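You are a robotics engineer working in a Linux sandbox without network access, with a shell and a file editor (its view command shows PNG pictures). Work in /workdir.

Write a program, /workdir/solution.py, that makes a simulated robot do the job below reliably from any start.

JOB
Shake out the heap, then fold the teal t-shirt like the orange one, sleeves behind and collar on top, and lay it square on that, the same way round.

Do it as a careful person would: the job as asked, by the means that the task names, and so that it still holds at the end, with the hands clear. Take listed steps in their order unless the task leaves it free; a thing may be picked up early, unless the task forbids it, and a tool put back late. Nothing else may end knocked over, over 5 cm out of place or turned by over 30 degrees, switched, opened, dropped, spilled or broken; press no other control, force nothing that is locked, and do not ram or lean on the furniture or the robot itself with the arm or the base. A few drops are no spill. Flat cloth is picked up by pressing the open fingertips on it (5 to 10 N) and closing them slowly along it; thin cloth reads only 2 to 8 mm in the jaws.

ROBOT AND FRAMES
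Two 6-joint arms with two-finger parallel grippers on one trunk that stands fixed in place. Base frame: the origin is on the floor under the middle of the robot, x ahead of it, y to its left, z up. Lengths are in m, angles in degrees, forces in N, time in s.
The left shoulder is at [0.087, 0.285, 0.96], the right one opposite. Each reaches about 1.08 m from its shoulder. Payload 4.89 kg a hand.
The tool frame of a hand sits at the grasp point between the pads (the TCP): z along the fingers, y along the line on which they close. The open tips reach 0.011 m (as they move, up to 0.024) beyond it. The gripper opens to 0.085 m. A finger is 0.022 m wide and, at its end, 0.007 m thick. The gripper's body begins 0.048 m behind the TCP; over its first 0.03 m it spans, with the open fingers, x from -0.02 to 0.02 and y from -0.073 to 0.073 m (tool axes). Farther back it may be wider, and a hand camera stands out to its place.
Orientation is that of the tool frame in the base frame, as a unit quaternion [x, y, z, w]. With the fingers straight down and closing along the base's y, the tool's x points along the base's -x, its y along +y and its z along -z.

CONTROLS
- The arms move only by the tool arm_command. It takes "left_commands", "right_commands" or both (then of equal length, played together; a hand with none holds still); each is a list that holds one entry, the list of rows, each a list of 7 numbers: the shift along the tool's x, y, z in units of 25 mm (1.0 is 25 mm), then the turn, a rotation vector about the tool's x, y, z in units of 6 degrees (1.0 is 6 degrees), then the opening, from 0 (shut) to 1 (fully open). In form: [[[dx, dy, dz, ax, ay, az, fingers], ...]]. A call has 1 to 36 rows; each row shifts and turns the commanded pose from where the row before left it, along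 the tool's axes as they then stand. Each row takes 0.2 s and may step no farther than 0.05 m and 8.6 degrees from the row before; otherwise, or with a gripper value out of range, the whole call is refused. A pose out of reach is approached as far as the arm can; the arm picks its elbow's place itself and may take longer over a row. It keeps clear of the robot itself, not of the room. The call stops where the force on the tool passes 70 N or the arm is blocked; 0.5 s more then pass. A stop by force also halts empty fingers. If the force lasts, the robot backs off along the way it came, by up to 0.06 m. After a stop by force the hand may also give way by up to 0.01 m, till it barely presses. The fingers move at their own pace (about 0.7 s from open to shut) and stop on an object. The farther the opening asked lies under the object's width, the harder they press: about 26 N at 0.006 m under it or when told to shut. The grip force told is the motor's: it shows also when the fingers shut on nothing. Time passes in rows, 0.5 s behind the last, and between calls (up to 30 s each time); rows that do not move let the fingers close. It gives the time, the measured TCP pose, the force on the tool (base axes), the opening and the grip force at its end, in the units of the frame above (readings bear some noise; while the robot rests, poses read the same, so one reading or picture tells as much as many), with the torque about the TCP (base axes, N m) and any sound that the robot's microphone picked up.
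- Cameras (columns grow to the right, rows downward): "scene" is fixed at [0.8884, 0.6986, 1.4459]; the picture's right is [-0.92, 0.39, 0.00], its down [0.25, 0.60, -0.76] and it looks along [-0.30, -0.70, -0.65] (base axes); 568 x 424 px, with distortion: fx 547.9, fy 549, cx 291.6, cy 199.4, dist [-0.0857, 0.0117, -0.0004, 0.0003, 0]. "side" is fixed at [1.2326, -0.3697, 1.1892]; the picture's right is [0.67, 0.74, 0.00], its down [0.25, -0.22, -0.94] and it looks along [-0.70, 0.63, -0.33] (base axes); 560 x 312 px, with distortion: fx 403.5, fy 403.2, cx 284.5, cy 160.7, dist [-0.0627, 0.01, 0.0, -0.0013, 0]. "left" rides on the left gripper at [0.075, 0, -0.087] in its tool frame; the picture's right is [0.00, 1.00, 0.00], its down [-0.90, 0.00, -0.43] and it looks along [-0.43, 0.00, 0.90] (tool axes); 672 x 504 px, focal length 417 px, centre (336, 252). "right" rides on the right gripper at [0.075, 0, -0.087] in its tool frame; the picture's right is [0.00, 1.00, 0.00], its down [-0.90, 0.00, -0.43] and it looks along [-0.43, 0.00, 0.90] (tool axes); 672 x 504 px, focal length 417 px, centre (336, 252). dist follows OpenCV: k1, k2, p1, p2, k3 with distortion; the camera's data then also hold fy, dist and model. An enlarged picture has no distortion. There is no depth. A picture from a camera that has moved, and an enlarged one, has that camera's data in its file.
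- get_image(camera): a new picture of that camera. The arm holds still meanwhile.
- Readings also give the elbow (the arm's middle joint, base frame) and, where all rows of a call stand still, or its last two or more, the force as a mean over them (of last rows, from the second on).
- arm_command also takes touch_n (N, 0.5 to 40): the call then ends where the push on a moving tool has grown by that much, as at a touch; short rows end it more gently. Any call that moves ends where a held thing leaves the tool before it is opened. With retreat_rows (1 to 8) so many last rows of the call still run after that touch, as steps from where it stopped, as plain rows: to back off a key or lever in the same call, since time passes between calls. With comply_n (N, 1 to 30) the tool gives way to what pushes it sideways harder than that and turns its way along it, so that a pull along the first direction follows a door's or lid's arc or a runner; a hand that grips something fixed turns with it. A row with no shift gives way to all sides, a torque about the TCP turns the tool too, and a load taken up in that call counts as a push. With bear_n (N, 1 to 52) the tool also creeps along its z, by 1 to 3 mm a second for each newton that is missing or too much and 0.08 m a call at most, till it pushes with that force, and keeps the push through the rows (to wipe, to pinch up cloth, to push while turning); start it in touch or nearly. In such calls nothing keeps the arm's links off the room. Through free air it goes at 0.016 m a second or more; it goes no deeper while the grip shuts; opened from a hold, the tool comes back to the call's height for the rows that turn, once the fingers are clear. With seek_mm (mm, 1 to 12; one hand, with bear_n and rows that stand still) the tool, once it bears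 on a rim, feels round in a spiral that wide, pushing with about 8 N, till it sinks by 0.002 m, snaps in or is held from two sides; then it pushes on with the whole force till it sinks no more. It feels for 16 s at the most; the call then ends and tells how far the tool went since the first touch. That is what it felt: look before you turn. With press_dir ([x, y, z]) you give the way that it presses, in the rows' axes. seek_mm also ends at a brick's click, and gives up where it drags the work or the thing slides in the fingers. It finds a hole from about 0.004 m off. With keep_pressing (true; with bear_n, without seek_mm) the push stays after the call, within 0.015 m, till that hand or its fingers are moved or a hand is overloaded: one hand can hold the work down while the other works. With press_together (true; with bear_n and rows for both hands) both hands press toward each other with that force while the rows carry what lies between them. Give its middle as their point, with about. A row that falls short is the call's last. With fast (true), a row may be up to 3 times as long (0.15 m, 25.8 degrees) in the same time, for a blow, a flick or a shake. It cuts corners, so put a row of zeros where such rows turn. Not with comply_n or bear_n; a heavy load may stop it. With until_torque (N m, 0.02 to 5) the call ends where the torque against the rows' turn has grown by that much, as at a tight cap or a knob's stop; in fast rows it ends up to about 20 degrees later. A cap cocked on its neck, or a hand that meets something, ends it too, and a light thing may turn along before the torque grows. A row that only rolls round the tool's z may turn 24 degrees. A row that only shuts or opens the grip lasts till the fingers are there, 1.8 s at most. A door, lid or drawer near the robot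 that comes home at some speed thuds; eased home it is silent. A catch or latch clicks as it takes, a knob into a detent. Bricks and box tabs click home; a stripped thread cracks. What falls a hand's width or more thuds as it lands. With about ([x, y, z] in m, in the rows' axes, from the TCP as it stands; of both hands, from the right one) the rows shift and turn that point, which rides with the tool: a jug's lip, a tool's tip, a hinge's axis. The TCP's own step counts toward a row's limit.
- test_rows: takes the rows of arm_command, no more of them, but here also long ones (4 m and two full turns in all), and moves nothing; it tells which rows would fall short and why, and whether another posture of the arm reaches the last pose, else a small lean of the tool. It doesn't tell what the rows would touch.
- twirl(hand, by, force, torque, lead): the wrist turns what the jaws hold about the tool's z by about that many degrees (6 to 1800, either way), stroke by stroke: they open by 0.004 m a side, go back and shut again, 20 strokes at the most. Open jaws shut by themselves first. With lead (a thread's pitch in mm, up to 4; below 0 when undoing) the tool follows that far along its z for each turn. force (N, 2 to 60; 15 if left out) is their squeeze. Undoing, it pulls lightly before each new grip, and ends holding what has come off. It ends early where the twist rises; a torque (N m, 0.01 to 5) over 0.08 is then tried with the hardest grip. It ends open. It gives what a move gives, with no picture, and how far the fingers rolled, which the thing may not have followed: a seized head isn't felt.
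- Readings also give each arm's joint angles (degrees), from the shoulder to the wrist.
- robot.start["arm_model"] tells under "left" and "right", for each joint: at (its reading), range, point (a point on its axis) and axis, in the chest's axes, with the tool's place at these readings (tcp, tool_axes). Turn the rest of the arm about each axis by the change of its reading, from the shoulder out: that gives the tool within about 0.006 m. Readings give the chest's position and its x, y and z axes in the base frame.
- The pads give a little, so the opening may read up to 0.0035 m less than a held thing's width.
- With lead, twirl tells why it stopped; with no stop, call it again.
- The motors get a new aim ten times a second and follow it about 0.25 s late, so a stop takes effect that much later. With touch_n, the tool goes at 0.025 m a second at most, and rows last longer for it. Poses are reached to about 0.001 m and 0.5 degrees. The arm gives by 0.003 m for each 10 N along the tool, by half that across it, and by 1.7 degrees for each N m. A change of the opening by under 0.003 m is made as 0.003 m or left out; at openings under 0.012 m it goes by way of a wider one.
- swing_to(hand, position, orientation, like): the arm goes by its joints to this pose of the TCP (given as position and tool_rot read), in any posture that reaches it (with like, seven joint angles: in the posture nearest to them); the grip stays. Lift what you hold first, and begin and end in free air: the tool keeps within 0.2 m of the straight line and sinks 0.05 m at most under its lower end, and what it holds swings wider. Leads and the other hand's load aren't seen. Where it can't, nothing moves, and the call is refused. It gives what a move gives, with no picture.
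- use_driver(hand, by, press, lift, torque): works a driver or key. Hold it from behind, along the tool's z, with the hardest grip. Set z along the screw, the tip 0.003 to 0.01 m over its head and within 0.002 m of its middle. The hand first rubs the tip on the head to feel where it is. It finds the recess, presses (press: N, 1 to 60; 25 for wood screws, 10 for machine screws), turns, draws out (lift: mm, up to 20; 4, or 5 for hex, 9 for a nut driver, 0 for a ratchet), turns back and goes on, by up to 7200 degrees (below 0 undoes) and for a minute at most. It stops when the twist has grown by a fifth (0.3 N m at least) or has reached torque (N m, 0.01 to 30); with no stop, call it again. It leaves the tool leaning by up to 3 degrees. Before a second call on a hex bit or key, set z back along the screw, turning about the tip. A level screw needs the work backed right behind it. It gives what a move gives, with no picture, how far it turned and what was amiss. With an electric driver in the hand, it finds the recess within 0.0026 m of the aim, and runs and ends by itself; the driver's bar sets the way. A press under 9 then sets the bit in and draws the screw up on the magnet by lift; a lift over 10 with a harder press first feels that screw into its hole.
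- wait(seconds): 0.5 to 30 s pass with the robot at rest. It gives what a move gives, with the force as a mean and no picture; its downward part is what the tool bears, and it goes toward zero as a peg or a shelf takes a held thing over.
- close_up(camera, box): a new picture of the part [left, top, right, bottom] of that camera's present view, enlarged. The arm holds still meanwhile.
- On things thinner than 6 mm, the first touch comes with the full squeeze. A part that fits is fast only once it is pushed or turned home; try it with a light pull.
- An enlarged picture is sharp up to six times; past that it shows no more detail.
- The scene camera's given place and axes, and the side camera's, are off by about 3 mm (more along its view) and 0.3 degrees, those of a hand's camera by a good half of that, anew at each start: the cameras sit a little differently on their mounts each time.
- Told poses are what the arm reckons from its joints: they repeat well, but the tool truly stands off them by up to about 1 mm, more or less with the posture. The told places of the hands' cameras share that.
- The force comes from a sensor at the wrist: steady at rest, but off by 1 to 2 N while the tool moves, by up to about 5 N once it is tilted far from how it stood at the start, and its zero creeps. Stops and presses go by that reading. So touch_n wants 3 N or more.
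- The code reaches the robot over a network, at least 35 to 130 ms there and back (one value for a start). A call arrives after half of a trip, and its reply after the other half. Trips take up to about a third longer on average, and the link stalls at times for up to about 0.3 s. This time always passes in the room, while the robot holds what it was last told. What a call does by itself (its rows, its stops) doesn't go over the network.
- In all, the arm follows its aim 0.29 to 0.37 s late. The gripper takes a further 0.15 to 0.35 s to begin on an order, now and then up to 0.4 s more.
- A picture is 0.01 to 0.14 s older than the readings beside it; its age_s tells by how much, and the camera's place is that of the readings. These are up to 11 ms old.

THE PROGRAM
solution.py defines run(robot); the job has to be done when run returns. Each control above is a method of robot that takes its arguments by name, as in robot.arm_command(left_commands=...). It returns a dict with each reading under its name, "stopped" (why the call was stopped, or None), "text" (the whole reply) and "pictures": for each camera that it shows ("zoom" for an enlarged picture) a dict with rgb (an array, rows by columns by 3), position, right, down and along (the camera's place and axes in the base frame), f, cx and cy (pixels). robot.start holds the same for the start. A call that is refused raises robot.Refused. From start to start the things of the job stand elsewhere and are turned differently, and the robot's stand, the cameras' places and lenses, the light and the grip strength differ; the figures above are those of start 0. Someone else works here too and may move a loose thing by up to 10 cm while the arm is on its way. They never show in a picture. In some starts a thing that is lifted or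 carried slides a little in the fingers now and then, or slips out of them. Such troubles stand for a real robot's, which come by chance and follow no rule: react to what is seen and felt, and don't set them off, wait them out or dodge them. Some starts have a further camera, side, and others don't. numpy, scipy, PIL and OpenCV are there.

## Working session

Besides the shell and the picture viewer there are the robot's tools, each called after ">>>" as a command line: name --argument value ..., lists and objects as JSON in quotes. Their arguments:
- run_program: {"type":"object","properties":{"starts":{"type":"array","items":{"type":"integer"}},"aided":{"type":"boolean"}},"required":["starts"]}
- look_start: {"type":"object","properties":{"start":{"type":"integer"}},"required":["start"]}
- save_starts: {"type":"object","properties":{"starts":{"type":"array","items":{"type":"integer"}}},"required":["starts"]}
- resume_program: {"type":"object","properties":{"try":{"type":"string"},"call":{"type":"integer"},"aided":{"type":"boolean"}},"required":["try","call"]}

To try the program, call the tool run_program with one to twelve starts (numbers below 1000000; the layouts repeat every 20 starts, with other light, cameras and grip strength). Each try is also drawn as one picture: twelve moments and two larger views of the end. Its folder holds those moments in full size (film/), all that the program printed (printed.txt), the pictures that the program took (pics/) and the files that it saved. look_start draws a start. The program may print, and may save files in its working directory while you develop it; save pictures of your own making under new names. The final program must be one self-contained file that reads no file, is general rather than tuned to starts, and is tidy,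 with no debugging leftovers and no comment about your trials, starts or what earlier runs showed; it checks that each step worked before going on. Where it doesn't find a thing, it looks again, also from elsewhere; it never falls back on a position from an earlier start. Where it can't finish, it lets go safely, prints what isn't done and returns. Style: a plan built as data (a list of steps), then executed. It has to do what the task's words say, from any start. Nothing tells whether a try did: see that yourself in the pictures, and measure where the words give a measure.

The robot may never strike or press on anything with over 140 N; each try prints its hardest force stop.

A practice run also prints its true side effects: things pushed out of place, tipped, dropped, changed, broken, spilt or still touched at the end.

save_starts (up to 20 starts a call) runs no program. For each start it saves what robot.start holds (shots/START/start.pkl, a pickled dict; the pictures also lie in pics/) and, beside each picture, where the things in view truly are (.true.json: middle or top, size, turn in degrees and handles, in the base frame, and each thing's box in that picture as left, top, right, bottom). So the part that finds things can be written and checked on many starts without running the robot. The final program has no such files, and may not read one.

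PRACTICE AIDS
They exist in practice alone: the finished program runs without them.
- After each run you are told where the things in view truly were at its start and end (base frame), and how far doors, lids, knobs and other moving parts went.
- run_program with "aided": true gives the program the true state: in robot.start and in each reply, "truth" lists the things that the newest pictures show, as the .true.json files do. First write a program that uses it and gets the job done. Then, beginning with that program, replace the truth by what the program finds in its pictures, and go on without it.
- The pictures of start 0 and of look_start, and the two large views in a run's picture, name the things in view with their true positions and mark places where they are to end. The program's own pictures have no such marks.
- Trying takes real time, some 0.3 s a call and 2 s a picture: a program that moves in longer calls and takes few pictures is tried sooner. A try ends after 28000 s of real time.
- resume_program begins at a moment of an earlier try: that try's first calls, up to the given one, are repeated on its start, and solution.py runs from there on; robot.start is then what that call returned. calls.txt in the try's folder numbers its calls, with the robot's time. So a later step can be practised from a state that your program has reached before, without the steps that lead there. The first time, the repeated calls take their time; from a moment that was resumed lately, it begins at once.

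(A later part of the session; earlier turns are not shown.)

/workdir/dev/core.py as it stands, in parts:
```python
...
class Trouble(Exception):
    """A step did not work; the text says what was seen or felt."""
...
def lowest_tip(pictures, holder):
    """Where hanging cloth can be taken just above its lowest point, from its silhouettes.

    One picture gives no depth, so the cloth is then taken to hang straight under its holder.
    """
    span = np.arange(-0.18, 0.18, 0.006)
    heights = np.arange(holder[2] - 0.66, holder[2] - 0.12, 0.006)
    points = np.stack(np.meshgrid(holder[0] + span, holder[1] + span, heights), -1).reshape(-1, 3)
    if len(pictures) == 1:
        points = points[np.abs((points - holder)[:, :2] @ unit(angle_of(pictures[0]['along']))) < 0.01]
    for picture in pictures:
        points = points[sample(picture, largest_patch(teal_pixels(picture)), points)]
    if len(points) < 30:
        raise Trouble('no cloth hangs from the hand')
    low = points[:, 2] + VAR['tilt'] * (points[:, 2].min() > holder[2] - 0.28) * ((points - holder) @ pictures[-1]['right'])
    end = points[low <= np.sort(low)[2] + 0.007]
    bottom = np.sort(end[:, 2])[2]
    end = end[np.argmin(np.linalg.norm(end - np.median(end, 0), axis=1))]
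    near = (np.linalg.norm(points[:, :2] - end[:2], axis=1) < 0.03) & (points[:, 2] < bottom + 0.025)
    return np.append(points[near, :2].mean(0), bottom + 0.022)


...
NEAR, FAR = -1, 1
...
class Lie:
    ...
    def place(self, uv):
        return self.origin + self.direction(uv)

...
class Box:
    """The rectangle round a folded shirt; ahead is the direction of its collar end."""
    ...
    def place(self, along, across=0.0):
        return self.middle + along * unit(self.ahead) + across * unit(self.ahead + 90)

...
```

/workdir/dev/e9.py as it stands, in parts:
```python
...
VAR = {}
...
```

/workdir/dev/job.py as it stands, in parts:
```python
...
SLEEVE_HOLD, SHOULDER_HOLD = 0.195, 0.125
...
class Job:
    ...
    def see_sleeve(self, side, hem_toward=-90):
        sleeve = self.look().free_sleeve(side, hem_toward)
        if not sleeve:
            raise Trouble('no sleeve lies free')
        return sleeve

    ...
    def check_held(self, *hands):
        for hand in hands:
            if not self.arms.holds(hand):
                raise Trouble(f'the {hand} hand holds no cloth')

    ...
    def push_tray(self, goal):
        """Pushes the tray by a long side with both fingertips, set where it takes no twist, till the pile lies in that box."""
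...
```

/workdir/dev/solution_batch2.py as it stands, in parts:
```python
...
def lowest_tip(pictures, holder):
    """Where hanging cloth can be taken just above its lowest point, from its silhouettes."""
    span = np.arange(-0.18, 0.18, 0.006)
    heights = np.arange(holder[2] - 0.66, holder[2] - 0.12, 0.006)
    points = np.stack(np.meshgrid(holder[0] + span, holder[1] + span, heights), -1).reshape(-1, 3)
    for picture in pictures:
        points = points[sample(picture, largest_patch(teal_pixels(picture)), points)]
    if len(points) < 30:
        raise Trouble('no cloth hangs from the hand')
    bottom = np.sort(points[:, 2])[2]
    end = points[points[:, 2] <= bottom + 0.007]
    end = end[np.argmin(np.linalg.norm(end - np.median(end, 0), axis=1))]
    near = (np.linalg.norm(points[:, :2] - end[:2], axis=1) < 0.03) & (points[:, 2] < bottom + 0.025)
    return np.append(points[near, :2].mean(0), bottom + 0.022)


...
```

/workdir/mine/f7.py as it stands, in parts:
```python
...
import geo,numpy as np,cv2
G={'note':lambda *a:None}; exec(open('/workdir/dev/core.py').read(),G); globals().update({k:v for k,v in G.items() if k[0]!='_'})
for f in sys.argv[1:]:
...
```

```bash
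cd /workdir; cat dev/job.py
```

```text
# ------------------------------------------------------------------ the job

TABLE_Z, TABLE_EDGE, PILE_TOP = 0.74, 0.58, 0.785
OVERHEAD = pose((0.655, 0.16), 1.315, 0, (0, 0), OPEN)
OVER_PILE = pose((0.655, 0.56), 1.315, 0, (0, 0), OPEN)
RIGHT_ASIDE = pose((0.55, -0.20), 1.00, 0, (0, 0), OPEN)
HANG_AT, HANG_Z = {'left': (0.74, 0.20), 'right': (0.76, 0.05)}, 1.48
LOOK_FROM = {'left': -60.0, 'right': 75.0}
TAKE_FROM = {'left': -15.0, 'right': 30.0}
SIDE = {'left': 1, 'right': -1}
PINCH_GAP = 0.042
SWINGS = [(0.05, 0.05), (-0.04, 0), (0.05, 0.05), (-0.04, 0), (0, 0)]
SLEEVE_HOLD, SHOULDER_HOLD = 0.195, 0.125
SHOULDER_FOLD, HEM_FOLD, HALF_WIDTH = 0.114, 0.104, 0.105
HEM_TUCK, HALF_FOLD, FOLDED_LENGTH = 0.10, 0.236, 0.244
CLEAR_TO_Y, MEETING_POINT, ALONGSIDE = -0.165, np.array([0.765, 0.24]), 0.272
TRAY_HALF_WIDTH, TRAY_GYRATION = 0.125, 0.15


def level_hand(at, z, direction, gap=KEEP, lean=78):
    return pose(at, z, direction, lean * unit(direction), gap)


def watching(target, direction, distance):
    """The pose whose camera faces the target from that level distance."""
    p = level_hand((0, 0), 0, direction, OPEN, 70)
    p[:3] = target - distance * np.append(unit(direction), 0) - axes_of(p) @ CAMERA_IN_TOOL
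    return p


def first_watch(hand):
    return watching(np.append(HANG_AT[OTHER[hand]], HANG_Z - 0.36), LOOK_FROM[hand], 0.42)


def advanced(p, by, gap=KEEP):
    """The pose moved along its own fingers."""
    at = p[:3] + by * axes_of(p)[:, 2]
    return pose(at, at[2], p[3], p[4:6], gap)


def raised(p, by):
    return p + pose((0, 0), by, 0, (0, 0), 0)


def resting(p, surface):
    """The pose at the height where its lowest fingertip touches the surface."""
    return pose(p[:2], surface + tip_depth(p), p[3], p[4:6], p[6])


def shutting(p):
    """Waypoints that shut the fingers, inching on so that no row waits for them."""
    return [advanced(p, 0.001 * k, 0) for k in range(1, 6)]


@dataclass
class Line:
    """Both hands holding cloth along y: the left one at y, the right one a span from it."""
    y: float
    span: float

    def at(self, x, height, lean, left_ahead=(0, 0)):
        return {'left': pose((x + left_ahead[0], self.y), TABLE_Z + height + left_ahead[1], -90, (lean, 0)),
                'right': pose((x, self.y - self.span), TABLE_Z + height, 90, (lean, 0))}


class Job:
    def __init__(self, robot):
        self.arms = Arms(robot)
        self.view = self.pile = self.home = self.collar_y = None

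    # ---- looking

    def look(self, z=TABLE_Z + 0.004, places=(OVERHEAD, OVER_PILE), colour=teal_pixels):
        """Looks down from one place after another till the cloth is in view."""
        for place in places:
            aside = {} if self.arms.holds('right') else {'right': [RIGHT_ASIDE]}
            self.arms.move({'left': [place], **aside}, step=0.13)
            self.view = View(self.arms.picture('left'), colour, z)
            if self.view.area > 0.015:
                return self.view
        raise Trouble('the shirt is not in view')

    def see_pile(self, places=(OVER_PILE, OVERHEAD)):
        view = self.look(PILE_TOP - 0.005, places, orange_pixels)
        self.pile = view.folded_box()
        self.collar_y = min(0.38, view.points[:, 1].min() - 0.025)

    def see_sleeve(self, side, hem_toward=-90):
        sleeve = self.look().free_sleeve(side, hem_toward)
        if not sleeve:
            raise Trouble('no sleeve lies free')
        return sleeve

    def see_flat_shirt(self):
        sleeve = self.view.free_sleeve(FAR, -90) if self.arms.now('left')[2] > 1.3 else self.see_sleeve(FAR)
        if not (sleeve and self.view.face_up and sleeve.lies_flat()):
            raise Trouble('the shirt does not lie flat')
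        return sleeve

    def see_far_fold(self):
        """The lie of a shirt whose far edge is a straight fold beside its print."""
        view, lie = self.look(), Lie(np.array([0.77, self.collar_y]), -90)
        vs = np.linspace(0.08, 0.42, 9)
        us = np.array([view.extent(lie, 0, v)[1] for v in vs])
        slope, u = np.polyfit(vs, us, 1)
        lie = Lie(lie.place((u - HALF_WIDTH, 0)), -90 + np.degrees(np.arctan(slope)))
        lie.origin = lie.place((0, lie.in_pattern(view.points)[:, 1].min()))
        crooked = np.abs(us - u - slope * vs).max()
        if not view.face_up:
            raise Trouble('the shirt does not lie chest up')
        note('    folds', round(crooked, 3), lie.in_pattern(view.chest_print.mean(0)).round(3), view.extent(lie, 1, 0).round(3), view.extent(lie, 1, -0.11).round(3), lie)
        if crooked > 0.012 or abs(lie.in_pattern(view.chest_print.mean(0))[0]) > 0.025:
            raise Trouble('the first side is not folded straight')
        return lie

    def see_folded(self, thickness, ahead, length):
        """The box of the shirt, which has to fill a rectangle of that length and the pile's width."""
        view = self.look(TABLE_Z + thickness)
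        box = Box.around(view.points, ahead)
        note('    box', np.round([*box.middle, box.ahead, box.length, box.width, view.area / (box.length * box.width)], 3).tolist())
        if abs(box.length - length) > 0.06 or abs(box.width - 2 * HALF_WIDTH) > 0.06 or view.area < 0.7 * box.length * box.width:
            raise Trouble('the folds do not lie square')
        return box

    # ---- taking hold, carrying and letting go

    def check_held(self, *hands):
        for hand in hands:
            if not self.arms.holds(hand):
                raise Trouble(f'the {hand} hand holds no cloth')

    def check_taken(self, *hands):
        if not all(self.arms.holds(h) for h in hands):
            self.let_go(*hands)
            raise Missed('the fingers shut on no cloth')

    def come_down(self, poses):
        self.arms.move({h: [raised(p, by) for by in (0.08, 0.081, 0.02, 0)] for h, p in poses.items()},
                       step=(0.12, 0.12, 0.03, 0.02))

    def pinch(self, spots, surface=TABLE_Z + 0.004):
        """Presses open fingertips on the cloth and shuts them along it."""
        usual = pose(z=surface + 0.025, lean=(0, 0), gap=PINCH_GAP)
        self.come_down({h: resting(leaned_to_reach(h, np.where(np.isnan(p), usual, p)), surface + 0.002) for h, p in spots.items()})
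        paths = {}
        for hand in spots:
            p = self.arms.now(hand)
            inching = 0.0004 * unit(p[3])
            paths[hand] = [p] * 4 + [pose(p[:2] + k * inching, gap=p[6] * max(0, 1 - k / 5)) for k in range(1, 9)]
        self.arms.move(paths, bear_n=7)
        self.check_taken(*spots)

    def scoop(self, edges, depth, surface=TABLE_Z):
        """Slides a finger under an edge of the folded shirt and shuts on all its layers; the poses lean inward."""
        starts, paths = {}, {}
        for hand, p in edges.items():
            def inside(by, gap, clear):
                return resting(pose(p[:2] + by * unit(angle_of(p[4:6])), 0, p[3], p[4:6], gap), surface + clear)
            starts[hand], under, shut = inside(-0.008, 0.06, 0.0), inside(depth + 0.012, 0.06, 0.0), inside(depth, 0.008, 0.001)
            paths[hand] = [*np.linspace(under, shut, 5), *shutting(raised(shut, 0.004))]
        self.come_down(starts)
        self.arms.move(paths, step=0.012)
        self.check_taken(*edges)

    def carry(self, holds, step=0.048):
        self.arms.move({h: [p[h] for p in holds] for h in holds[0]}, step)
        self.check_held(*holds[0])

    def let_go(self, *hands, gap=0.03, brush=None):
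        """Opens the fingers and draws them out of the cloth: backward, or by the level way given as brush."""
        paths = {}
        for hand in hands:
            p = self.arms.now(hand)
            out = -0.04 * axes_of(p)[:, 2] if brush is None else np.append(brush, 0.002)
            paths[hand] = [pose(p[:2] + k * out[:2], p[2] + k * out[2], gap=gap) for k in (0.04, 0.08, 0.12, 0.16, 0.6, 1)]
            paths[hand].append(pose(z=p[2] + out[2] + 0.048))
        self.arms.move(paths)

    def lifting(self, hand):
        return self.arms.holds(hand) and self.arms.now(hand)[2] > TABLE_Z + 0.12

    def come_clear(self):
        """After a mishap the hands let go, except for one that would drop the shirt or alone still has it."""
        keeps_right = self.lifting('right') or (self.arms.holds('right') and not self.arms.holds('left'))
        keeper = 'right' if keeps_right else 'left' if self.lifting('left') else None
        hands = [h for h in HANDS if h != keeper and self.arms.gap[h] < OPEN]
        if hands:
            self.let_go(*hands, gap=OPEN if keeper else 0.06)

    # ---- shaking out

    def pick_up(self):
        """Takes a heap by its top and a spread shirt by a corner; returns the hand that has it."""
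        for hand in HANDS:
            if self.lifting(hand):
                return hand
        if self.arms.holds('right'):
            self.let_go('right', gap=0.05)
        view = self.look()
        spot, inward = view.nearest_tip(TABLE_EDGE + 0.01)
        if view.area > 0.045 and self.surface_at(spot) == TABLE_Z:
            hand = 'left' if np.linalg.norm(spot - ARM_BASE['left']) < 0.93 or spot[1] > 0 else 'right'
            self.arms.move({OTHER[hand]: [first_watch(OTHER[hand])]}, step=0.12)
            self.pinch({hand: pose(spot, yaw=wrap(inward - heading(hand, spot), 180) + heading(hand, spot))})
            return hand
        camera = self.arms.now('left')[:2] - [CAMERA_IN_TOOL[0], 0]
        spot = camera + (view.points.mean(0) - camera) * 0.93
        hand = 'left' if spot[1] > 0.35 or np.linalg.norm(spot - ARM_BASE['right']) > 1.05 else 'right'
        watch = {OTHER[hand]: [first_watch(OTHER[hand])]}
        if view.area < 0.04:
            grip = leaned_to_reach(hand, pose(spot, TABLE_Z + VAR['top'], heading(hand, spot), (0, 0), OPEN))
            self.arms.move({hand: [advanced(grip, -0.11, OPEN)], **watch}, step=0.12)
            self.arms.move({hand: [grip] + shutting(grip)})
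        if not self.arms.holds(hand):
            spot = view.innermost(TABLE_EDGE + 0.01)
            self.arms.move(watch, step=0.12)
            self.pinch({hand: pose(spot, yaw=heading(hand, spot))}, self.surface_at(spot) + 0.025)
        return hand

    def surface_at(self, xy):
        on_tray = np.all(np.abs(self.pile.lie().in_pattern(xy) - [0, self.pile.length / 2]) < [0.16, 0.18])
        return PILE_TOP if on_tray else TABLE_Z

    def hang_from(self, hand):
        up = pose(z=max(self.arms.now(hand)[2], TABLE_Z + 0.25))
        hanging = level_hand(HANG_AT[hand], HANG_Z, heading(hand, HANG_AT[hand]), lean=85)
        other = OTHER[hand]
        self.arms.move({hand: [up, hanging], other: [pose(gap=OPEN), first_watch(other)]}, step=(0.048, 0.08))
        self.check_held(hand)

    def take_lowest(self, hand):
        """Takes the lowest tip of the cloth that hangs from the other hand; returns the length between the hands."""
        holder = self.arms.now(OTHER[hand])[:3]
        for attempt in range(3):
            if attempt:
                self.arms.move({hand: [advanced(self.arms.now(hand), -0.12, OPEN), first_watch(hand)]}, step=(0.04, 0.1))
            pictures = [self.arms.picture(hand)]
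            rough = np.append(holder[:2], lowest_tip(pictures, holder)[2])
            for direction in np.linspace(LOOK_FROM[hand], TAKE_FROM[hand], 3)[1:]:
                self.arms.move({hand: [watching(rough, direction, 0.30)]}, step=0.1)
                pictures.append(self.arms.picture(hand))
            tip = lowest_tip(pictures, holder) + attempt * np.append(0.015 * unit(TAKE_FROM[hand]), 0.012)
            grip = leaned_to_reach(hand, level_hand(tip, tip[2], TAKE_FROM[hand], OPEN))
            self.arms.move({hand: [raised(advanced(grip, -0.09), -0.03), grip] + shutting(grip)})
            self.check_held(OTHER[hand])
            if self.arms.holds(hand):
                return np.linalg.norm(holder - tip)
        self.arms.move({hand: [advanced(self.arms.now(hand), -0.12, OPEN)]})
        self.carry([{OTHER[hand]: pose((0.78, 0.14), TABLE_Z + 0.09, 0, (0, 0))}])
        self.let_go(OTHER[hand], gap=OPEN)
        raise Trouble('the lowest tip of the hanging shirt could not be taken')

    def hand_over(self, giver, length):
        """Brings the hands side by side, where the giver lets go."""
        apart = min(0.3, 0.85 * length)
        paths = {h: [pose((0.75, 0.12 + SIDE[h] * apart / 2), 1.36)] for h in HANDS}
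        back = -0.10 * unit(self.arms.now(giver)[3])
        paths[giver] += [pose(paths[giver][0][:2] + back * k, gap=OPEN) for k in (0.02, 0.04, 0.06, 0.08, 1)]
        self.arms.move(paths)

    def open_heap(self):
        """Works the hands to opposite corners and lays the shirt down stretched; the right hand keeps its hold."""
        holder = self.pick_up()
        for turn in range(3):
            self.hang_from(holder)
            length = self.take_lowest(OTHER[holder])
            note('    length', round(length, 3))
            if length > 0.48 or turn == 2:
                break
            self.hand_over(holder, length)
            holder = OTHER[holder]
        half = min(0.485 * length, 0.24)
        middle, ways = min(0.14, self.collar_y - half), {'left': 0, 'right': 20}
        self.carry([{h: pose((x, middle + SIDE[h] * half), TABLE_Z + height, ways[h], lean * unit(ways[h])) for h in HANDS}
                    for x, height, lean in [(0.60, 0.42, 50), (0.57, 0.33, 40), (0.885, 0.05, 25)]])
        self.let_go('left', gap=0.05)

    # ---- spreading

    def lift_line(self, shoulder_u, hem_u, longest):
        """Lifts the shirt by the shoulder and the hem that the hands hold, and draws it taut."""
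        apart = np.linalg.norm(self.arms.now('left')[:2] - self.arms.now('right')[:2])
        line = Line(self.collar_y - np.interp(shoulder_u, (COLLAR[0], CUFF[0]), (0, CUFF[1])) - 0.022, min(apart + 0.005, longest - 0.05))
        height = hem_u + CUFF[0] + 0.06
        self.carry([{h: pose(z=TABLE_Z + 0.10) for h in HANDS}, line.at(0.82, height, 10, (0, shoulder_u - hem_u))], (0.048, 0.07))
        self.arms.move({'right': [pose((0.82, line.y - longest))]}, step=0.005, touch_n=3)
        self.check_held(*HANDS)
        note('    span', round(line.span, 3), round(line.y - self.arms.now('right')[1], 3))
        line.span = line.y - self.arms.now('right')[1] - 0.008
        return line, height

    def shake_and_lay(self, shoulder_u, hem_u):
        """Shakes the shirt by one side and lays it down from its lower edge on, drawing it toward the robot."""
        line, top = self.lift_line(shoulder_u, hem_u, 0.405 + 0.55 * (SLEEVE_HOLD - shoulder_u))
        extra = shoulder_u - hem_u
        self.carry([line.at(0.86 + dx, top + dz, 10, (0, extra)) for dx, dz in SWINGS], 0.14)
        path = [(1.02, top - 0.01, 90), (0.93, hem_u + HEM[0] + 0.04, 90), (0.63, 0.06, 135), (0.585, 0.036, 170)]
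        self.carry([line.at(x, height, 40, extra * unit(slant)) for x, height, slant in path])
        self.let_go(*HANDS)

    def pinch_side(self, lie, shoulder, hem):
        self.pinch({'left': pose(shoulder, yaw=wrap(lie.turn)), 'right': pose(hem, yaw=min(wrap(lie.turn + 180), 100))})

    def shake_out(self):
        """Shakes the shirt by its free sleeve and the hem corner that the right hand still holds."""
        sleeve = self.see_sleeve(NEAR, -60)
        self.check_held('right')
        self.pinch({'left': pose(sleeve.shoulder_spot(SLEEVE_HOLD), yaw=wrap(sleeve.lie.turn))})
        self.shake_and_lay(SLEEVE_HOLD, HEM[0] - 0.015)

    def shoulder_spot(self, lie, u):
        return lie.place((u, self.view.extent(lie, 1, u)[0] + 0.025))

    def far_hem_corner(self, lie):
        return self.view.outermost(lie.place(HEM), lie.direction((0.5, 0.87)), 0.2)

    def shake_by_shoulders(self, lie):
        """Lets the shirt hang by both shoulders, so that folds drop out of its hem; returns how it then lies."""
        near = min(SHOULDER_HOLD, lie.origin[0] - TABLE_EDGE - 0.025)
        if near < COLLAR[0]:
            raise Trouble('a shoulder hangs over the edge of the table')
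        yaw = wrap(lie.turn + 90)
        self.pinch({'left': pose(self.shoulder_spot(lie, SHOULDER_HOLD), yaw=yaw, gap=0.034),
                    'right': pose(self.shoulder_spot(lie, -near), yaw=yaw, lean=35 * unit(yaw), gap=0.034)})

        def held(y, height, lean):
            return {'left': pose((0.85, y), TABLE_Z + height - 0.3 * (SHOULDER_HOLD - near) * height, 0, (lean, 0)),
                    'right': pose((0.85 - SHOULDER_HOLD - near, y), TABLE_Z + height, 0, (35 + 1.15 * lean, 0))}
        self.carry([held(0.28, 0.12, 0), held(0.12, 0.52, 35)], (0.048, 0.07))
        self.carry([held(0.12 + dy, 0.52 + dz, 35) for dy, dz in SWINGS], 0.14)
        end = self.collar_y - 0.04
        self.carry([held(end - 0.43, 0.49, 42), held(end - 0.36, 0.40, 38), held(end - 0.04, 0.07, 0), held(end, 0.04, 0)])
        self.let_go(*HANDS)
        self.look()
        return Lie(np.array([0.85 - SHOULDER_HOLD, self.collar_y]), -90)

    def spread(self):
        """Turns the shirt over by its far side until it lies flat, chest up."""
        if any(self.arms.holds(h) for h in HANDS):
            raise Trouble('the shirt hangs from one hand')
        for turn in range(5):
            sleeve = self.see_sleeve(FAR)
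            flat, lie = sleeve.lies_flat(), sleeve.lie
            if flat and self.view.face_up:
                return
            corner = sleeve.outline.at(sleeve.hem) if sleeve.hem_misfit < 3 else self.far_hem_corner(lie)
            shoulder, u = sleeve.shoulder_spot(SLEEVE_HOLD), SLEEVE_HOLD
            if not flat and (turn % 2 or lie.in_pattern(corner)[1] < 0.36):
                lie = self.shake_by_shoulders(lie)
                corner, shoulder, u = self.far_hem_corner(lie), self.shoulder_spot(lie, SHOULDER_HOLD), SHOULDER_HOLD
            self.pinch_side(lie, shoulder, corner - lie.direction((0.025, 0.02)))
            self.shake_and_lay(u, HEM[0] - 0.03)
        raise Trouble('the shirt does not come to lie flat')

    # ---- folding

    def fold_far_side(self):
        """Lifts the far fold line, so that the sleeve drops behind, and lays the shirt away from the robot."""
        sleeve = self.see_flat_shirt()
        hem = sleeve.outline.at(sleeve.hem, HEM[0] - HEM_FOLD) - sleeve.lie.direction((0, 0.015))
        self.pinch_side(sleeve.lie, sleeve.shoulder_spot(SHOULDER_FOLD), hem)
        line, top = self.lift_line(SHOULDER_FOLD, HEM_FOLD, 0.455)
        path = [(0.50, top, 90), (0.51, 0.36, 90), (0.815, 0.065, 45), (0.85, 0.036, 10)]
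        self.carry([line.at(x, height, -20, (SHOULDER_FOLD - HEM_FOLD) * unit(slant)) for x, height, slant in path])
        self.let_go(*HANDS, brush=(0.04, 0))

    def carry_fold(self, way, taut, path):
        """Carries a pinched fold line; path lists how far it has gone that way, its height, and its lean that way."""
        starts = {h: self.arms.now(h) for h in HANDS}
        apart = taut * unit(angle_of(starts['left'] - starts['right']))
        self.carry([{h: pose(p[:2] + by * way + SIDE[h] * apart, TABLE_Z + height, lean=p[4:6] + lean * way)
                     for h, p in starts.items()} for by, height, lean in path], 0.035)

    def fold_near_side(self):
        """Lifts the near fold line till the sleeve hangs free, and lays the shirt back over it."""
        lie = self.see_far_fold()
        hem = lie.place((-HALF_WIDTH - 0.002, self.view.extent(lie, 1, -HALF_WIDTH)[1] - 0.017))
        self.pinch_side(lie, self.shoulder_spot(lie, -HALF_WIDTH - 0.008), hem)
        self.carry_fold(lie.direction((1, 0)), 0.01,
                        [(0.03, 0.07, 0), (0.19, 0.21, 0), (0.19, 0.211, 0), (0.045, 0.065, 35), (0.008, 0.036, 40)])
        self.let_go(*HANDS)

    def pinch_across(self, lie, v):
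        near, far = self.view.extent(lie, 0, v)
        yaw = wrap(lie.turn + 90)
        self.pinch({'left': pose(lie.place((far - VAR['inset'], v)), yaw=yaw, gap=VAR['gap']),
                    'right': pose(lie.place((near + VAR['inset'], v)), yaw=yaw, lean=40 * unit(yaw), gap=VAR['gap'])}, TABLE_Z + 0.007)

    def tuck_hem(self):
        """Lifts the strip near its end till the hem hangs free, and lays it back over that."""
        if not VAR['tuck']: return
        box = self.see_folded(0.007, 90, HEM[1])
        lie, t = box.lie(), VAR['tuck']
        self.pinch_across(lie, box.length - t)
        self.carry_fold(unit(box.ahead), 0.003, [(0.02, 0.07, 0), (t + 0.04, t + 0.04, 0), (t + 0.04, t + 0.041, 0),
                                                 (t, t + 0.003, 5), (0.04, 0.065, 15), (0.008, 0.042, 15)])
        self.let_go(*HANDS, brush=-0.03 * unit(box.ahead))

    def fold_in_half(self):
        """Draws the chest over the lower half, which rolls behind; a first lift draws that in where room is short."""
        box = self.see_folded(0.009, 90, HEM[1] - VAR['tuck'])
        self.pinch_across(box.lie(), VAR['half'])
        flap = box.length - VAR['half'] - 0.008
        travel = min(2 * flap, self.arms.now('left')[1] - CLEAR_TO_Y)
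        drawn = 2 * flap - travel + 0.02
        back, top = 0.3 * drawn, max(0.6 * flap, 0.8 * drawn)
        arc = [((travel + back) * (1 - unit(a)[0]) / 2 - back, 0.043 + top * unit(a)[1], -a / 12) for a in np.linspace(60, 180, 7)]
        self.carry_fold(-unit(box.ahead), 0.003, [(-back, 0.043 + 0.8 * drawn, 0), *arc])
        self.let_go(*HANDS, brush=-0.02 * unit(box.ahead))

    # ---- onto the pile

    def turn_round(self):
        """Presses open fingertips on the folded shirt and turns it on the table till its collar points away."""
        box, ahead = self.see_folded(0.014, 90, FOLDED_LENGTH), np.clip(self.pile.ahead, -3, 20)
        goal = MEETING_POINT - ALONGSIDE * unit(ahead + 90)
        holds = []
        for part in np.linspace(0, 1, 9):
            middle = box.middle + part * (goal - box.middle) + [0, 0.065 * unit(180 * part)[1]]
            across = np.interp(part, (0.05, 0.9), (box.ahead, ahead)) + 45
            holds.append({h: pose(middle + SIDE[h] * 0.075 * unit(across), KEEP, across - 180 * (h == 'left'),
                                  -SIDE[h] * 15 * unit(across), OPEN) for h in HANDS})
        self.come_down({h: resting(p, TABLE_Z + 0.01) for h, p in holds[0].items()})
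        self.arms.move({h: [self.arms.now(h)] * 5 + [p[h] for p in holds[1:]] for h in HANDS}, step=0.016, bear_n=VAR['press'])
        self.arms.move({h: [pose(z=TABLE_Z + 0.10)] for h in HANDS})

    def push_tray(self, goal):
        """Pushes the tray by a long side with both fingertips, set where it takes no twist, till the pile lies in that box."""
        pile = self.pile
        shift, turn = goal.middle - pile.middle, goal.ahead - pile.ahead
        side = np.sign(shift @ unit(pile.ahead + 90))
        slant = np.radians(wrap(angle_of(shift) - pile.ahead - turn / 2 - side * 90))
        along = side * (TRAY_GYRATION ** 2 * np.radians(turn) / np.linalg.norm(shift) + TRAY_HALF_WIDTH * np.sin(slant)) / np.cos(slant)

        def behind(part, clear=0.0):
            box = Box(pile.middle + part * shift, pile.ahead + part * turn, 0, 0)
            at = box.place(np.clip(along, -0.08, 0.08), -side * (TRAY_HALF_WIDTH + 0.011 + clear))
            return resting(pose(at, 0, box.ahead + side * 90, (0, 0), OPEN), TABLE_Z + 0.003)
        self.arms.move({'left': [raised(behind(0, 0.03), 0.16)]}, step=0.12)
        self.come_down({'left': behind(0, 0.03)})
        path = [behind(0, -0.004), *map(behind, (0.25, 0.5, 0.75, 0.95, 1)), behind(1, 0.02), raised(behind(1, 0.03), 0.14)]
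        self.arms.move({'left': path}, step=(0.012, 0.025, 0.025, 0.025, 0.025, 0.008, 0.02, 0.048))

    def fetch_pile(self):
        """The pile stands out of the right hand's reach, so its tray is slid alongside the folded shirt."""
        box = self.see_folded(0.014, self.pile.ahead, FOLDED_LENGTH)
        self.see_pile()
        self.home = self.home or self.pile
        self.push_tray(Box(box.place(0, ALONGSIDE), box.ahead, 0, 0))

    def sweep(self, spots, ahead, gap):
        """Pins the folded shirt with one finger of each hand, and sweeps all layers of its left edge against that with the other."""
        out = unit(ahead + 90)
        leans = {'left': -8 * out, 'right': VAR['lean'] * unit(ahead) - 8 * out}
        self.come_down({h: resting(pose(spots[h] + (0.008 - gap / 2) * out, 0, ahead, leans[h], gap), TABLE_Z + 0.002) for h in HANDS})
        paths = {}
        for hand in HANDS:
            p = self.arms.now(hand)
            paths[hand] = [p] * 4 + [pose(p[:2] - (part * (gap / 2 - 0.002) + 0.0004 * k) * out, lean=p[4:6] - 15 * part * out, gap=gap * (1 - part))
                                     for k, part in enumerate(np.minimum(np.arange(1, 9) / 5, 1))]
        self.arms.move(paths, bear_n=7)
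        self.check_taken(*HANDS)

    def lay_on_pile(self):
        """Takes the folded shirt by both ends of its left edge and draws it onto the pile, its other edge trailing."""
        self.see_pile((OVERHEAD, OVER_PILE))
        pile, box = self.pile, self.see_folded(0.014, self.pile.ahead, FOLDED_LENGTH)
        lie, vs = box.lie(), {'left': VAR['v'], 'right': box.length - 0.028}
        edge = np.median([self.view.extent(lie, 0, v)[0] for v in np.linspace(0.04, box.length - 0.03, 7)])
        self.sweep({h: lie.place((min(edge, self.view.extent(lie, 0, v)[0]), v)) for h, v in vs.items()}, box.ahead, VAR['sweep'])
        self.arms.picture('scene')
        target = Box(pile.middle, pile.ahead, box.length, box.width).lie()
        starts = {h: self.arms.now(h) for h in HANDS}
        ends = {h: target.place(lie.in_pattern(p[:2]) - [VAR['over'], SIDE[h] * 0.003]) for h, p in starts.items()}
        left, rise = unit(pile.ahead + 90), VAR['rise']
        holds = [{h: pose(p[:2] + part * (ends[h] - p[:2]), z, pile.ahead, VAR['lean'] * unit(pile.ahead) * (h == 'right') - lean * left)
                  for h, p in starts.items()}
                 for part, z, lean in [(0.05, TABLE_Z + 0.06, 23), (0.2, PILE_TOP + rise, 20), (0.5, PILE_TOP + rise, 15), (0.88, PILE_TOP + rise, 10), (1, PILE_TOP + 0.037, 5)]]
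        self.carry(holds[:3], 0.03)
        self.arms.picture('scene')
        self.carry(holds[3:], 0.03)
        self.arms.picture('scene')
        self.let_go(*HANDS, brush=VAR['brush'] * left)

    def result(self, places):
        pile = self.pile
        view = self.look(PILE_TOP + 0.014, places)
        box = Box.around(view.points, pile.ahead)
        off = box.middle - pile.middle
        note('    result', np.round([off @ unit(pile.ahead), off @ unit(pile.ahead + 90), box.ahead - pile.ahead, box.length, box.width, view.area / (box.length * box.width)], 3).tolist(), pile)

    def return_pile(self):
        self.result((OVERHEAD,))
        self.push_tray(self.home)
        self.pile = self.home
        self.result((OVER_PILE,))
        self.side_view()

    def side_view(self):
        self.arms.move({'left': [watching(np.append(self.pile.middle, PILE_TOP + 0.2), 0, 0.33) + pose((0, 0), 0, 0, (-35, 0), 0)]}, step=0.13)
        self.arms.picture('left')


# ------------------------------------------------------------------ the plan

@dataclass
class Step:
    """One step of the plan. It first looks whether the step before it has worked; if not, the plan goes back."""
    what: str
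    do: Callable
    back_to: Callable


PLAN = [
    Step('find the pile', Job.see_pile, Job.see_pile),
    Step('open the heap', Job.open_heap, Job.open_heap),
    Step('shake the shirt out', Job.shake_out, Job.open_heap),
    Step('spread it flat', Job.spread, Job.open_heap),
    Step('fold its far side behind', Job.fold_far_side, Job.spread),
    Step('fold its near side behind', Job.fold_near_side, Job.open_heap),
    Step('tuck its hem behind', Job.tuck_hem, Job.open_heap),
    Step('fold it in half', Job.fold_in_half, Job.open_heap),
    Step('turn it the way the pile lies', Job.turn_round, Job.open_heap),
    Step('slide the pile alongside', Job.fetch_pile, Job.open_heap),
    Step('lay it on the pile', Job.lay_on_pile, Job.open_heap),
    Step('slide the pile back', Job.return_pile, Job.open_heap),
]
MOST_MISHAPS = 20


def execute(job, robot):
    index = mishaps = misses = 0
    while index < len(PLAN) and mishaps < MOST_MISHAPS:
        step = PLAN[index]
        try:
            step.do(job)
            index, misses = index + 1, 0
        except (Trouble, robot.Refused) as trouble:
            note('TROUBLE', repr(trouble))
            mishaps, misses = mishaps + 1, misses + 1
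            with suppress(Trouble, robot.Refused):
                job.come_clear()
            if not isinstance(trouble, Missed) or misses > 2:
                index, misses = [s.do for s in PLAN].index(step.back_to), 0
```

```bash
cd /workdir; cat dev/hooks.py; echo ------; cat dev/e8.py; echo ------; cat dev/e9.py; echo -----; cat mine/t8.py; echo -----; cat dev/mk.sh; cat dev/brief.py
```

```text
# ---- dev hooks
import time, json, traceback
_log = open('log.txt', 'w')
def note(*a): print(*a, file=_log, flush=True)
class TimeUp(Exception): pass
class Spy:
    limit = 1e9
    def __init__(s, r): s._r = r; s.start = r.start; s.Refused = r.Refused; s.n = 0; s.t0 = time.time(); s.clock = 0
    def __getattr__(s, name):
        def call(**kw):
            if s.clock > s.limit: raise TimeUp()
            o = getattr(s._r, name)(**kw); s.n += 1
            who = '.'.join([f.name for f in traceback.extract_stack()[:-1] if f.name not in ('move', 'picture', '<module>', 'go')][-2:])
            if 'clock' in o:
                s.clock = o['clock']
                f = lambda h: '%d,%d,%d o%.1f F%d,%d,%d' % (*np.round(np.array(o[h+'_position'])*1000), o[h+'_opening']*1000, *np.round(o[h+'_wrist_force']))
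                extra = [l for l in o['text'].split('\n') if not any(l.startswith(k) for k in ('clock', 'left', 'right', 'chest'))]
                note('%d %.1f/%.0f %s | L %s | R %s %s' % (s.n, o['clock'], time.time()-s.t0, who, f('left'), f('right'), (o['stopped'] or ' '.join(extra))[:150]))
            else:
                t = [t for t in o.get('truth') or [] if 'teal' in t['name']]
                note(s.n, who, 'PIC', kw.get('camera'), [t[0].get(k) for k in ('own_corners', 'neck', 'top_z', 'lies_open')] if t else '')
                for c, p in o.get('pictures', {}).items():
                    n = 'c%03d_%s_%s' % (s.n, who, c)
                    cv2.imwrite(n + '.png', p['rgb'][..., ::-1])
                    json.dump({k: (v.tolist() if hasattr(v, 'tolist') else v) for k, v in p.items() if k != 'rgb'}, open(n + '.json', 'w'))
            return o
        return call
_fs = View.free_sleeve
def _f(self, *a):
    r = _fs(self, *a); note('    fit', r and (r.lie.origin.round(3).tolist(), round(r.lie.turn), r.lie.side), round(r.misfit, 1) if r else 'none', 'area', round(self.area, 3), 'print', len(self.chest_print)); return r
View.free_sleeve = _f
_tip = lowest_tip
def lowest_tip(*a):
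    r = _tip(*a); note('    tip', r.round(3)); return r
HOMES = [[0.516, 0.375, 1.05, 0.554, -0.086, 1.052], [0.501, 0.359, 0.99, 0.559, -0.039, 1.053], [0.671, 0.399, 1.031, 0.643, -0.073, 0.99], [0.611, 0.515, 0.998, 0.543, -0.137, 1.063], [0.513, 0.444, 1.059, 0.559, -0.045, 1.068], [0.608, 0.376, 1.036, 0.643, -0.077, 0.998], [0.498, 0.427, 1.048, 0.613, -0.089, 1.031], [0.642, 0.418, 0.998, 0.628, -0.141, 0.989], [0.539, 0.395, 0.978, 0.553, -0.091, 1.005], [0.636, 0.48, 0.974, 0.594, -0.07, 0.999], [0.524, 0.362, 1.063, 0.609, -0.075, 1.006], [0.67, 0.442, 1.047, 0.542, -0.143, 1.023], [0.548, 0.332, 0.986, 0.559, -0.045, 1.012], [0.522, 0.319, 0.975, 0.641, -0.087, 0.979], [0.499, 0.443, 0.989, 0.558, -0.05, 1.036], [0.52, 0.392, 1.046, 0.556, -0.07, 1.053], [0.622, 0.392, 1.016, 0.557, -0.061, 0.998], [0.626, 0.448, 1.057, 0.559, -0.04, 1.075], [0.61, 0.452, 0.995, 0.556, -0.075, 1.048], [0.64, 0.479, 1.042, 0.556, -0.071, 1.013]]
def layout(robot): return int(np.argmin(np.linalg.norm(np.array(HOMES)-[*robot.start['left_position'], *robot.start['right_position']], axis=1)))
------

VARS = {  # tuck, inset, gap, arc, brush, hands, press, grip, rise
 2:  (.10, .022, .036, .9, .025, 2, 5, 'sweep', .06),
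 9:  (.10, .022, .042, .6, .025, 1, 5, 'scoop', .08),
 11: (.09, .022, .036, .75, .025, 0, 5, 'sweep', .06),
 4:  (.10, .018, .036, .6, .015, 2, 4, 'scoop', .06),
 6:  (.10, .022, .042, .9, .025, 0, 3, 'scoop', .06),
 14: (.09, .026, .036, .9, .015, 1, 4, 'sweep', .08),
 1:  (.10, .022, .036, .45, .025, 2, 3, 'sweep', .08),
 7:  (.10, .022, .036, .75, .025, 2, 7, 'scoop', .08),
 5:  (.10, .018, .042, .75, .025, 1, 7, 'sweep', .06),
 13: (.10, .022, .036, .75, .015, 0, 5, 'sweep', .08),
 19: (.09, .022, .042, .6, .025, 2, 5, 'sweep', .06),
 0:  (.10, .022, .036, .9, .025, 2, 5, 'scoop', .06)}
VAR = {}
def run(robot):
    k = layout(robot)
    VAR.update(zip(('tuck', 'inset', 'gap', 'arc', 'brush', 'hands', 'press', 'grip', 'rise'), VARS[k]))
    note(k, VAR)
    robot = Spy(robot); robot.limit = 275
    for s in PLAN[-5:]: s.back_to = None
    try: execute(Job(robot), robot)
    except TimeUp as e: note('TROUBLE', repr(e))
    except Exception: note(traceback.format_exc())
------

VARS = {0: (.085, .3), 1: (.085, .3), 3: (.085, .3), 4: (.105, 0), 6: (.105, 0), 8: (.105, 0), 10: (.12, 0), 12: (.12, 0), 16: (.12, 0),
        7: (.085, .3), 19: (.105, 0), 11: (.12, 0)}
VAR = {}
def probe(job, robot):
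    arms = job.arms
    def held(y, height, lean, closer, side, k):
        return {'left': pose((0.85, y), TABLE_Z + height, 0, (lean, -side * lean / 35), OPEN),
                'right': pose((0.60 + closer, y), TABLE_Z + height, 0, (35 + k * lean, side * lean / 35), OPEN)}
    arms.move({h: [p] for h, p in held(0.26, 0.18, 5, 0, 0, 1).items()}, step=0.1)
    for side, k, top in ((0, 1.15, 35), (15, 1.15, 35), (-15, 1.15, 35), (0, 0.8, 35), (0, 1.15, 28), (15, 1.4, 28)):
        for closer in (0, 0.02, 0.04, 0.06):
            T = {h: [arms.now(h)] + [leaned_to_reach(h, held(0.28 - 0.16 * t, 0.12 + 0.4 * t, top * t, closer, side, k)[h]) for t in np.linspace(0.15, 1, 14)] for h in HANDS}
            o = robot._r.test_rows(**{h + '_commands': [arms.rows(T[h])] for h in HANDS})
            note('probe', side, k, top, closer, ' '.join(l for l in o['text'].split('\n') if not l.startswith(('clock', 'left_', 'right_', 'chest')))[:260])
def run(robot):
    k = layout(robot)
    VAR.update(zip(('top', 'tilt'), VARS[k]))
    note(k, VAR)
    robot = Spy(robot); robot.limit = 112
    job = Job(robot)
    try:
        job.see_pile()
        if k == 19: probe(job, robot)
        for attempt in range(2):
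            try:
                job.open_heap()
                job.see_sleeve(NEAR, -60)
                if job.view.area > 0.08: break
            except Trouble as e:
                note('TROUBLE', repr(e)); job.come_clear()
        if robot.clock < 75 and job.arms.holds('right'):
            job.arms.move({'right': [pose(z=1.1), level_hand((0.72, -0.2), 1.40, 10)]})
            job.home = job.pile; note('    pile', job.pile)
            goal = Box(MEETING_POINT, np.clip(job.pile.ahead, -3, 20), 0, 0)
            job.push_tray(goal); job.see_pile((OVERHEAD,)); note('    pile', job.pile, goal)
            job.push_tray(job.home); job.see_pile(); note('    pile', job.pile)
    except TimeUp as e: note('TROUBLE', repr(e))
    except Exception: note(traceback.format_exc())
-----
import sys,os,glob; sys.path.insert(0,'/workdir/dev'); os.makedirs('/tmp/t',exist_ok=True); os.chdir('/tmp/t')
import stub,geo,numpy as np,cv2,traceback
G={}; exec(open('/workdir/solution.py').read(),G); G['_log']=sys.stdout
k=int(sys.argv[1])
L=lambda r,s,c: geo.load(glob.glob(f'/workdir/runs/{r}_start{s}/c{c:03d}*left.png')[0])
tips=iter([[.76,.05,1.2]]*2+[[.72,.18,1.0]]*2+[[.76,.05,.97]]*2+[[.72,.18,1.0]]*90)
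G['lowest_tip']=lambda p,h: np.array(next(tips))
def synth(x,y,src,a=0,l=.244,w=.21,z=.752):
    p=dict(src); im=np.full_like(p['rgb'],150); c,s=np.cos(np.radians(a)),np.sin(np.radians(a))
    def fill(P,col):
        P=np.array(P)@np.array([[c,s],[-s,c]])+[x,y]; cv2.fillPoly(im,[np.round(geo.project(p,np.c_[P,np.full(len(P),z)])[0]).astype(np.int32)],col)
    fill([[-l/2,-w/2],[l/2,-w/2],[l/2,w/2],[-l/2,w/2]],(40,120,105)); m=l/2-.165; fill([[m-.03,-.03],[m+.03,-.03],[m+.03,.03],[m-.03,.03]],(230,230,220))
    p['rgb']=im; return p
pile=geo.load(glob.glob(f'/workdir/runs/0[01][0167]_start{k}/c002*left.png')[0]); ov=L('010',14,67)
hands=G['VARS'][k][5]
opening=[L('011',2,4),L('011',2,25),L('011',2,35),L('011',2,45)]
if '-h' in sys.argv: opening=[L('011',2,4),L('011',0,25),L('011',0,25),L('011',13,25),L('011',13,35),L('011',2,35),L('011',2,45)]
seq=iter([pile,*opening,L('010',2,56),synth(.775,.13,ov,90,.48),synth(.775,.18,ov,90,.38),synth(.775,-.025,ov,90),pile,synth(.77,.1,ov) if hands else synth(.775,-.025,ov,90)]+[synth(.79,.6,pile,5,z=.797)]*5)
def pics(c,s):
    if c=='left' and s.r['left_position'][2]>1.3 and abs(s.r['left_position'][0]-.655)<.01: return next(seq)
    return pile
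S=stub.Stub(pics,k); _a=S.arm_command
def a(**kw):
    o=_a(**kw)
    if '-q' in sys.argv: print('     q',S.q['left'].round(),S.q['right'].round())
    return o
S.arm_command=a
G['run'](S)
-----
#!/bin/bash
cd /workdir; cat "$@" > solution.py; python3 -m py_compile solution.py && echo built
import sys,re
for s in sys.argv[2:]:
    out=[]; t=''
    for l in open(f'runs/{sys.argv[1]}_start{s}/log.txt'):
        if not l.strip(): continue
        m=re.match(r'(\d+) ([\d.]+)/(\d+) (\S+)',l)
        if m:
            t=f'#{m[1]}@{float(m[2]):.0f}'; last=m[3]
            if m[4].endswith(('pinch','scoop','sweep')):
                o=re.findall(r' o([\d.]+)',l)
                if min(map(float,o))<15: out.append('p'+'/'.join(x if float(x)<15 else '-' for x in o))
        elif l.startswith('TROUBLE'): out.append(f'\n   !{t} '+l[8:75].strip())
        elif l.startswith('    length'): out.append('L'+l.split()[1])
        elif l.startswith('    span'): out.append('s%d'%(1000*float(l.split()[2])))
        elif l.split()[0]=='short': out.append('SHORT'+t+':'+l.split()[1])
        elif l.split()[0] in('flat','folds'): out.append(l.strip().split(' Lie')[0])
        elif l.startswith('    fit'):
            w=l.split(); f='f%s(a%s%s)'%(w[-5],w[-3][1:],'U' if int(w[-1])>250 else '')
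            if not out or out[-1]!=f: out.append(f)
        elif l.split()[0] in('box','result'): out.append('\n   '+t+' '+l.strip().split(' Box')[0])
    print('==',s,' '.join(out),t,last)
```

```bash
cd /workdir; cp dev/core.py dev/core_v6.py; cp dev/job.py dev/job_v6.py
python3 - <<'E'
import re
c=open('dev/core.py').read()
c=c.replace("""    low = points[:, 2] + VAR['tilt'] * (points[:, 2].min() > holder[2] - 0.28) * ((points - holder) @ pictures[-1]['right'])
    end = points[low <= np.sort(low)[2] + 0.007]
    bottom = np.sort(end[:, 2])[2]
""","""    bottom = np.sort(points[:, 2])[2]
    end = points[points[:, 2] <= bottom + 0.007]
""")
open('dev/core.py','w').write(c)
j=open('dev/job.py').read()
j=j.replace("TABLE_Z + VAR['top']","TABLE_Z + 0.10")
j=j.replace("if length > 0.48 or turn == 2:","if length > 0.452 or turn == 2:")
j=j.replace("""        sleeve = self.see_sleeve(NEAR, -60)
        self.check_held('right')
""","""        sleeve = self.see_sleeve(NEAR, -60)
        if self.view.area < 0.08:
            raise Trouble('the shirt lies bunched')
        self.check_held('right')
""")
j=j.replace("""TABLE_Z + height - 0.3 * (SHOULDER_HOLD - near) * height, 0, (lean, 0)),""","""TABLE_Z + height - 0.3 * (SHOULDER_HOLD - near) * height, 0, (lean, -0.4 * lean)),""")
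j=j.replace("""TABLE_Z + height, 0, (35 + 1.15 * lean, 0))}""","""TABLE_Z + height, 0, (35 + 1.15 * lean, 0.4 * lean))}""")
j=j.replace("""        self.push_tray(self.home)
""","""        self.push_tray(Box(self.home.place(0, 0.006), self.home.ahead, 0, 0))
""")
open('dev/job.py','w').write(j)
E
cat dev/stub.py; cat dev/geo.py; cat mine/cl2.py; ls runs | tr '\n' ' '
```

```text
"""kinematic stub: checks row limits, reach and joint ranges"""
import numpy as np, pickle, sys
sys.path.insert(0,'/workdir/dev')
from scipy.spatial.transform import Rotation as Rot
import kin
class Stub:
    class Refused(Exception): pass
    def __init__(s, pics, start=0):
        s.start=pickle.load(open(f'/workdir/shots/{start}/start.pkl','rb')); s.r=dict(s.start); s.pics=pics; s.t=0
        s.q={h:np.array(s.start[h+'_joint angles'])[kin.IDX] for h in('left','right')}
    def arm_command(s,**kw):
        fast=kw.get('fast'); segs={}
        n=max(len(kw.get(h+'_commands',[[]])[0]) for h in('left','right'))
        for i in range(n):
          for h in('left','right'):
            p=np.array(s.r[h+'_position']); R=Rot.from_quat(s.r[h+'_tool_rot']).as_matrix()
            if h+'_commands' in kw:
                rows=kw[h+'_commands'][0]; assert len(rows)==n<=36; row=np.array(rows[i]); assert np.isfinite(row).all()
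                assert np.linalg.norm(row[:3])*.025<=(.15 if fast else .05)+1e-6 and np.linalg.norm(row[3:6])*6<=(25.8 if fast else 8.6),row
                p=p+R@row[:3]*.025; R=R@Rot.from_rotvec(row[3:6]*6,degrees=True).as_matrix()
                q,e=kin.ik(h,p,R,s.q[h])
                if e>2e-3: print('   !! reach',h,i,p.round(3),round(e,4),q.round())
                if np.abs(q-s.q[h]).max()>40: print('   !! jump',h,i,p.round(3),(q-s.q[h]).round())
                s.q[h]=q; s.r[h+'_position']=p.tolist(); s.r[h+'_tool_rot']=Rot.from_matrix(R).as_quat().tolist(); s.r[h+'_opening']=max(row[6]*.085,.003)
                cam=p+R@[.075,0,-.087]
                if cam[2]<.775 and cam[0]>.56: print('   !! camera low',h,cam.round(3))
            P=kin.fk(h,s.q[h],True)[1]
            L=[(P[2],P[3],.045),(P[3],P[4],.05),(P[4],P[5]+(P[5]-p)/np.linalg.norm(P[5]-p)*.1,.048),(p-R[:,2]*.085,p-R[:,2]*.28,.045),(p+R@[0,-.03,-.05],p+R@[0,.03,-.05],.025),(p+R@[.075,0,-.087],p+R@[.06,0,-.1],.028),(p,p-R[:,2]*.05,.015),(P[1],P[2],.065)]
            segs[h]=[(np.linspace(a,b,8),r) for a,b,r in L]
          d=min((np.linalg.norm(a[:,None]-b[None],axis=2).min()-ra-rb,i1,i2) for i1,(a,ra) in enumerate(segs['left']) for i2,(b,rb) in enumerate(segs['right']))
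          if d[0]<.045: print('   !! arms near',i,round(d[0],3),d[1:],np.round(s.r['left_position'],2),np.round(s.r['right_position'],2))
        s.t+=n*.2+.6; s.r.update(clock=s.t,stopped=None,text=''); return dict(s.r)
    def get_image(s,camera): return {'pictures':{camera:s.pics(camera,s)}}
import json, numpy as np, cv2
def load(f):
    p=json.load(open(f.replace('.png','.json'))); p={k:(np.array(v) if isinstance(v,list) else v) for k,v in p.items()}
    p['rgb']=cv2.imread(f)[...,::-1].copy(); return p
def project(p,X):
    d=np.asarray(X,float)-p['position']; z=d@p['along']; x=d@p['right']/z; y=d@p['down']/z
    if 'dist' in p:
        k1,k2,p1,p2,k3=p['dist']; r=x*x+y*y; s=1+k1*r+k2*r*r+k3*r**3
        x,y=x*s+2*p1*x*y+p2*(r+2*x*x), y*s+p1*(r+2*y*y)+2*p2*x*y
    return np.stack([p['cx']+p['f']*x,p['cy']+p.get('fy',p['f'])*y],-1),z
def ortho(p,z,x0=0.4,x1=1.35,y0=-0.35,y1=0.85,res=0.0015):
    xs=np.arange(x1,x0,-res); ys=np.arange(y1,y0,-res)
    X=np.stack(np.broadcast_arrays(xs[:,None],ys[None],z),-1)
    uv,d=project(p,X); uv[d<0.02]=-1
    return cv2.remap(p['rgb'],uv[...,0].astype('f4'),uv[...,1].astype('f4'),cv2.INTER_LINEAR)
def grid(im,x1=1.35,y1=0.85,res=0.0015,step=0.1):
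    im=im.copy()
    for x in np.arange(0,1.5,step):
        r=int(round((x1-x)/res)); cv2.line(im,(0,r),(im.shape[1],r),(255,255,255),1); cv2.putText(im,'%.2f'%x,(0,r-2),0,0.4,(255,0,0),1)
    for y in np.arange(-0.5,1,step):
        c=int(round((y1-y)/res)); cv2.line(im,(c,0),(c,im.shape[0]),(255,255,255),1); cv2.putText(im,'%.2f'%y,(c+2,12),0,0.4,(255,0,0),1)
    return im
from cl import *
P=lambda x,y,z,yaw,lx,ly: pose((x,y),z,yaw,(lx,ly),0.03)
print('shoulder lift as it is')
for t in (0,.3,.5,.7,.85,1):
    y=.28-.16*t; z=.86+.4*t; l=35*t
    clear(P(.85,y,z,0,l,0),P(.6,y,z,0,35+1.15*l,0),'t%.2f'%t)
print('with the left leaning to the right, the right to the left')
for t in (0,.3,.5,.7,.85,1):
    y=.28-.16*t; z=.86+.4*t; l=35*t
    clear(P(.85,y,z,0,l,-15*min(1,2*t)),P(.6,y,z,0,35+1.15*l,15*min(1,2*t)),'t%.2f'%t)
print('sled')
for a,pile in ((-5,(.78,.24)),(20,(.76,.225))):
  for vl in (.05,.08):
    pile=np.array(pile); A,Lf=unit(a),unit(a+90)
    for back,z,ll in ((.27,.768,-25),(.14,.84,-15),(0,.815,-10)):
        l=pile+(.122-vl)*A+(.07-back)*Lf; r=pile-.10*A+(.07-back)*Lf
        clear(P(*l,z,a,*(ll*Lf)),P(*r,z,a,*(38*A+ll*Lf*(back>.2))),'a%d v%.2f b%.2f'%(a,vl,back))
002_start0 003_start0 004_start0 004_start13 004_start2 004_start3 005_start0 006_start0 006_start1 006_start10 006_start11 006_start2 006_start3 006_start4 006_start5 006_start6 006_start7 006_start8 006_start9 007_start0 007_start11 007_start13 007_start14 007_start15 007_start19 007_start2 007_start4 007_start5 007_start6 007_start7 007_start9 008_start5 009_start13 010_start0 010_start1 010_start11 010_start13 010_start14 010_start19 010_start2 010_start4 010_start5 010_start6 010_start7 010_start9 011_start0 011_start1 011_start11 011_start13 011_start14 011_start19 011_start2 011_start4 011_start5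 011_start6 011_start7 011_start9 012_start0 012_start1 012_start11 012_start13 012_start14 012_start19 012_start2 012_start4 012_start5 012_start6 012_start7 012_start9 013_start0 013_start1 013_start10 013_start11 013_start12 013_start16 013_start19 013_start3 013_start4 013_start6 013_start7 013_start8 
```

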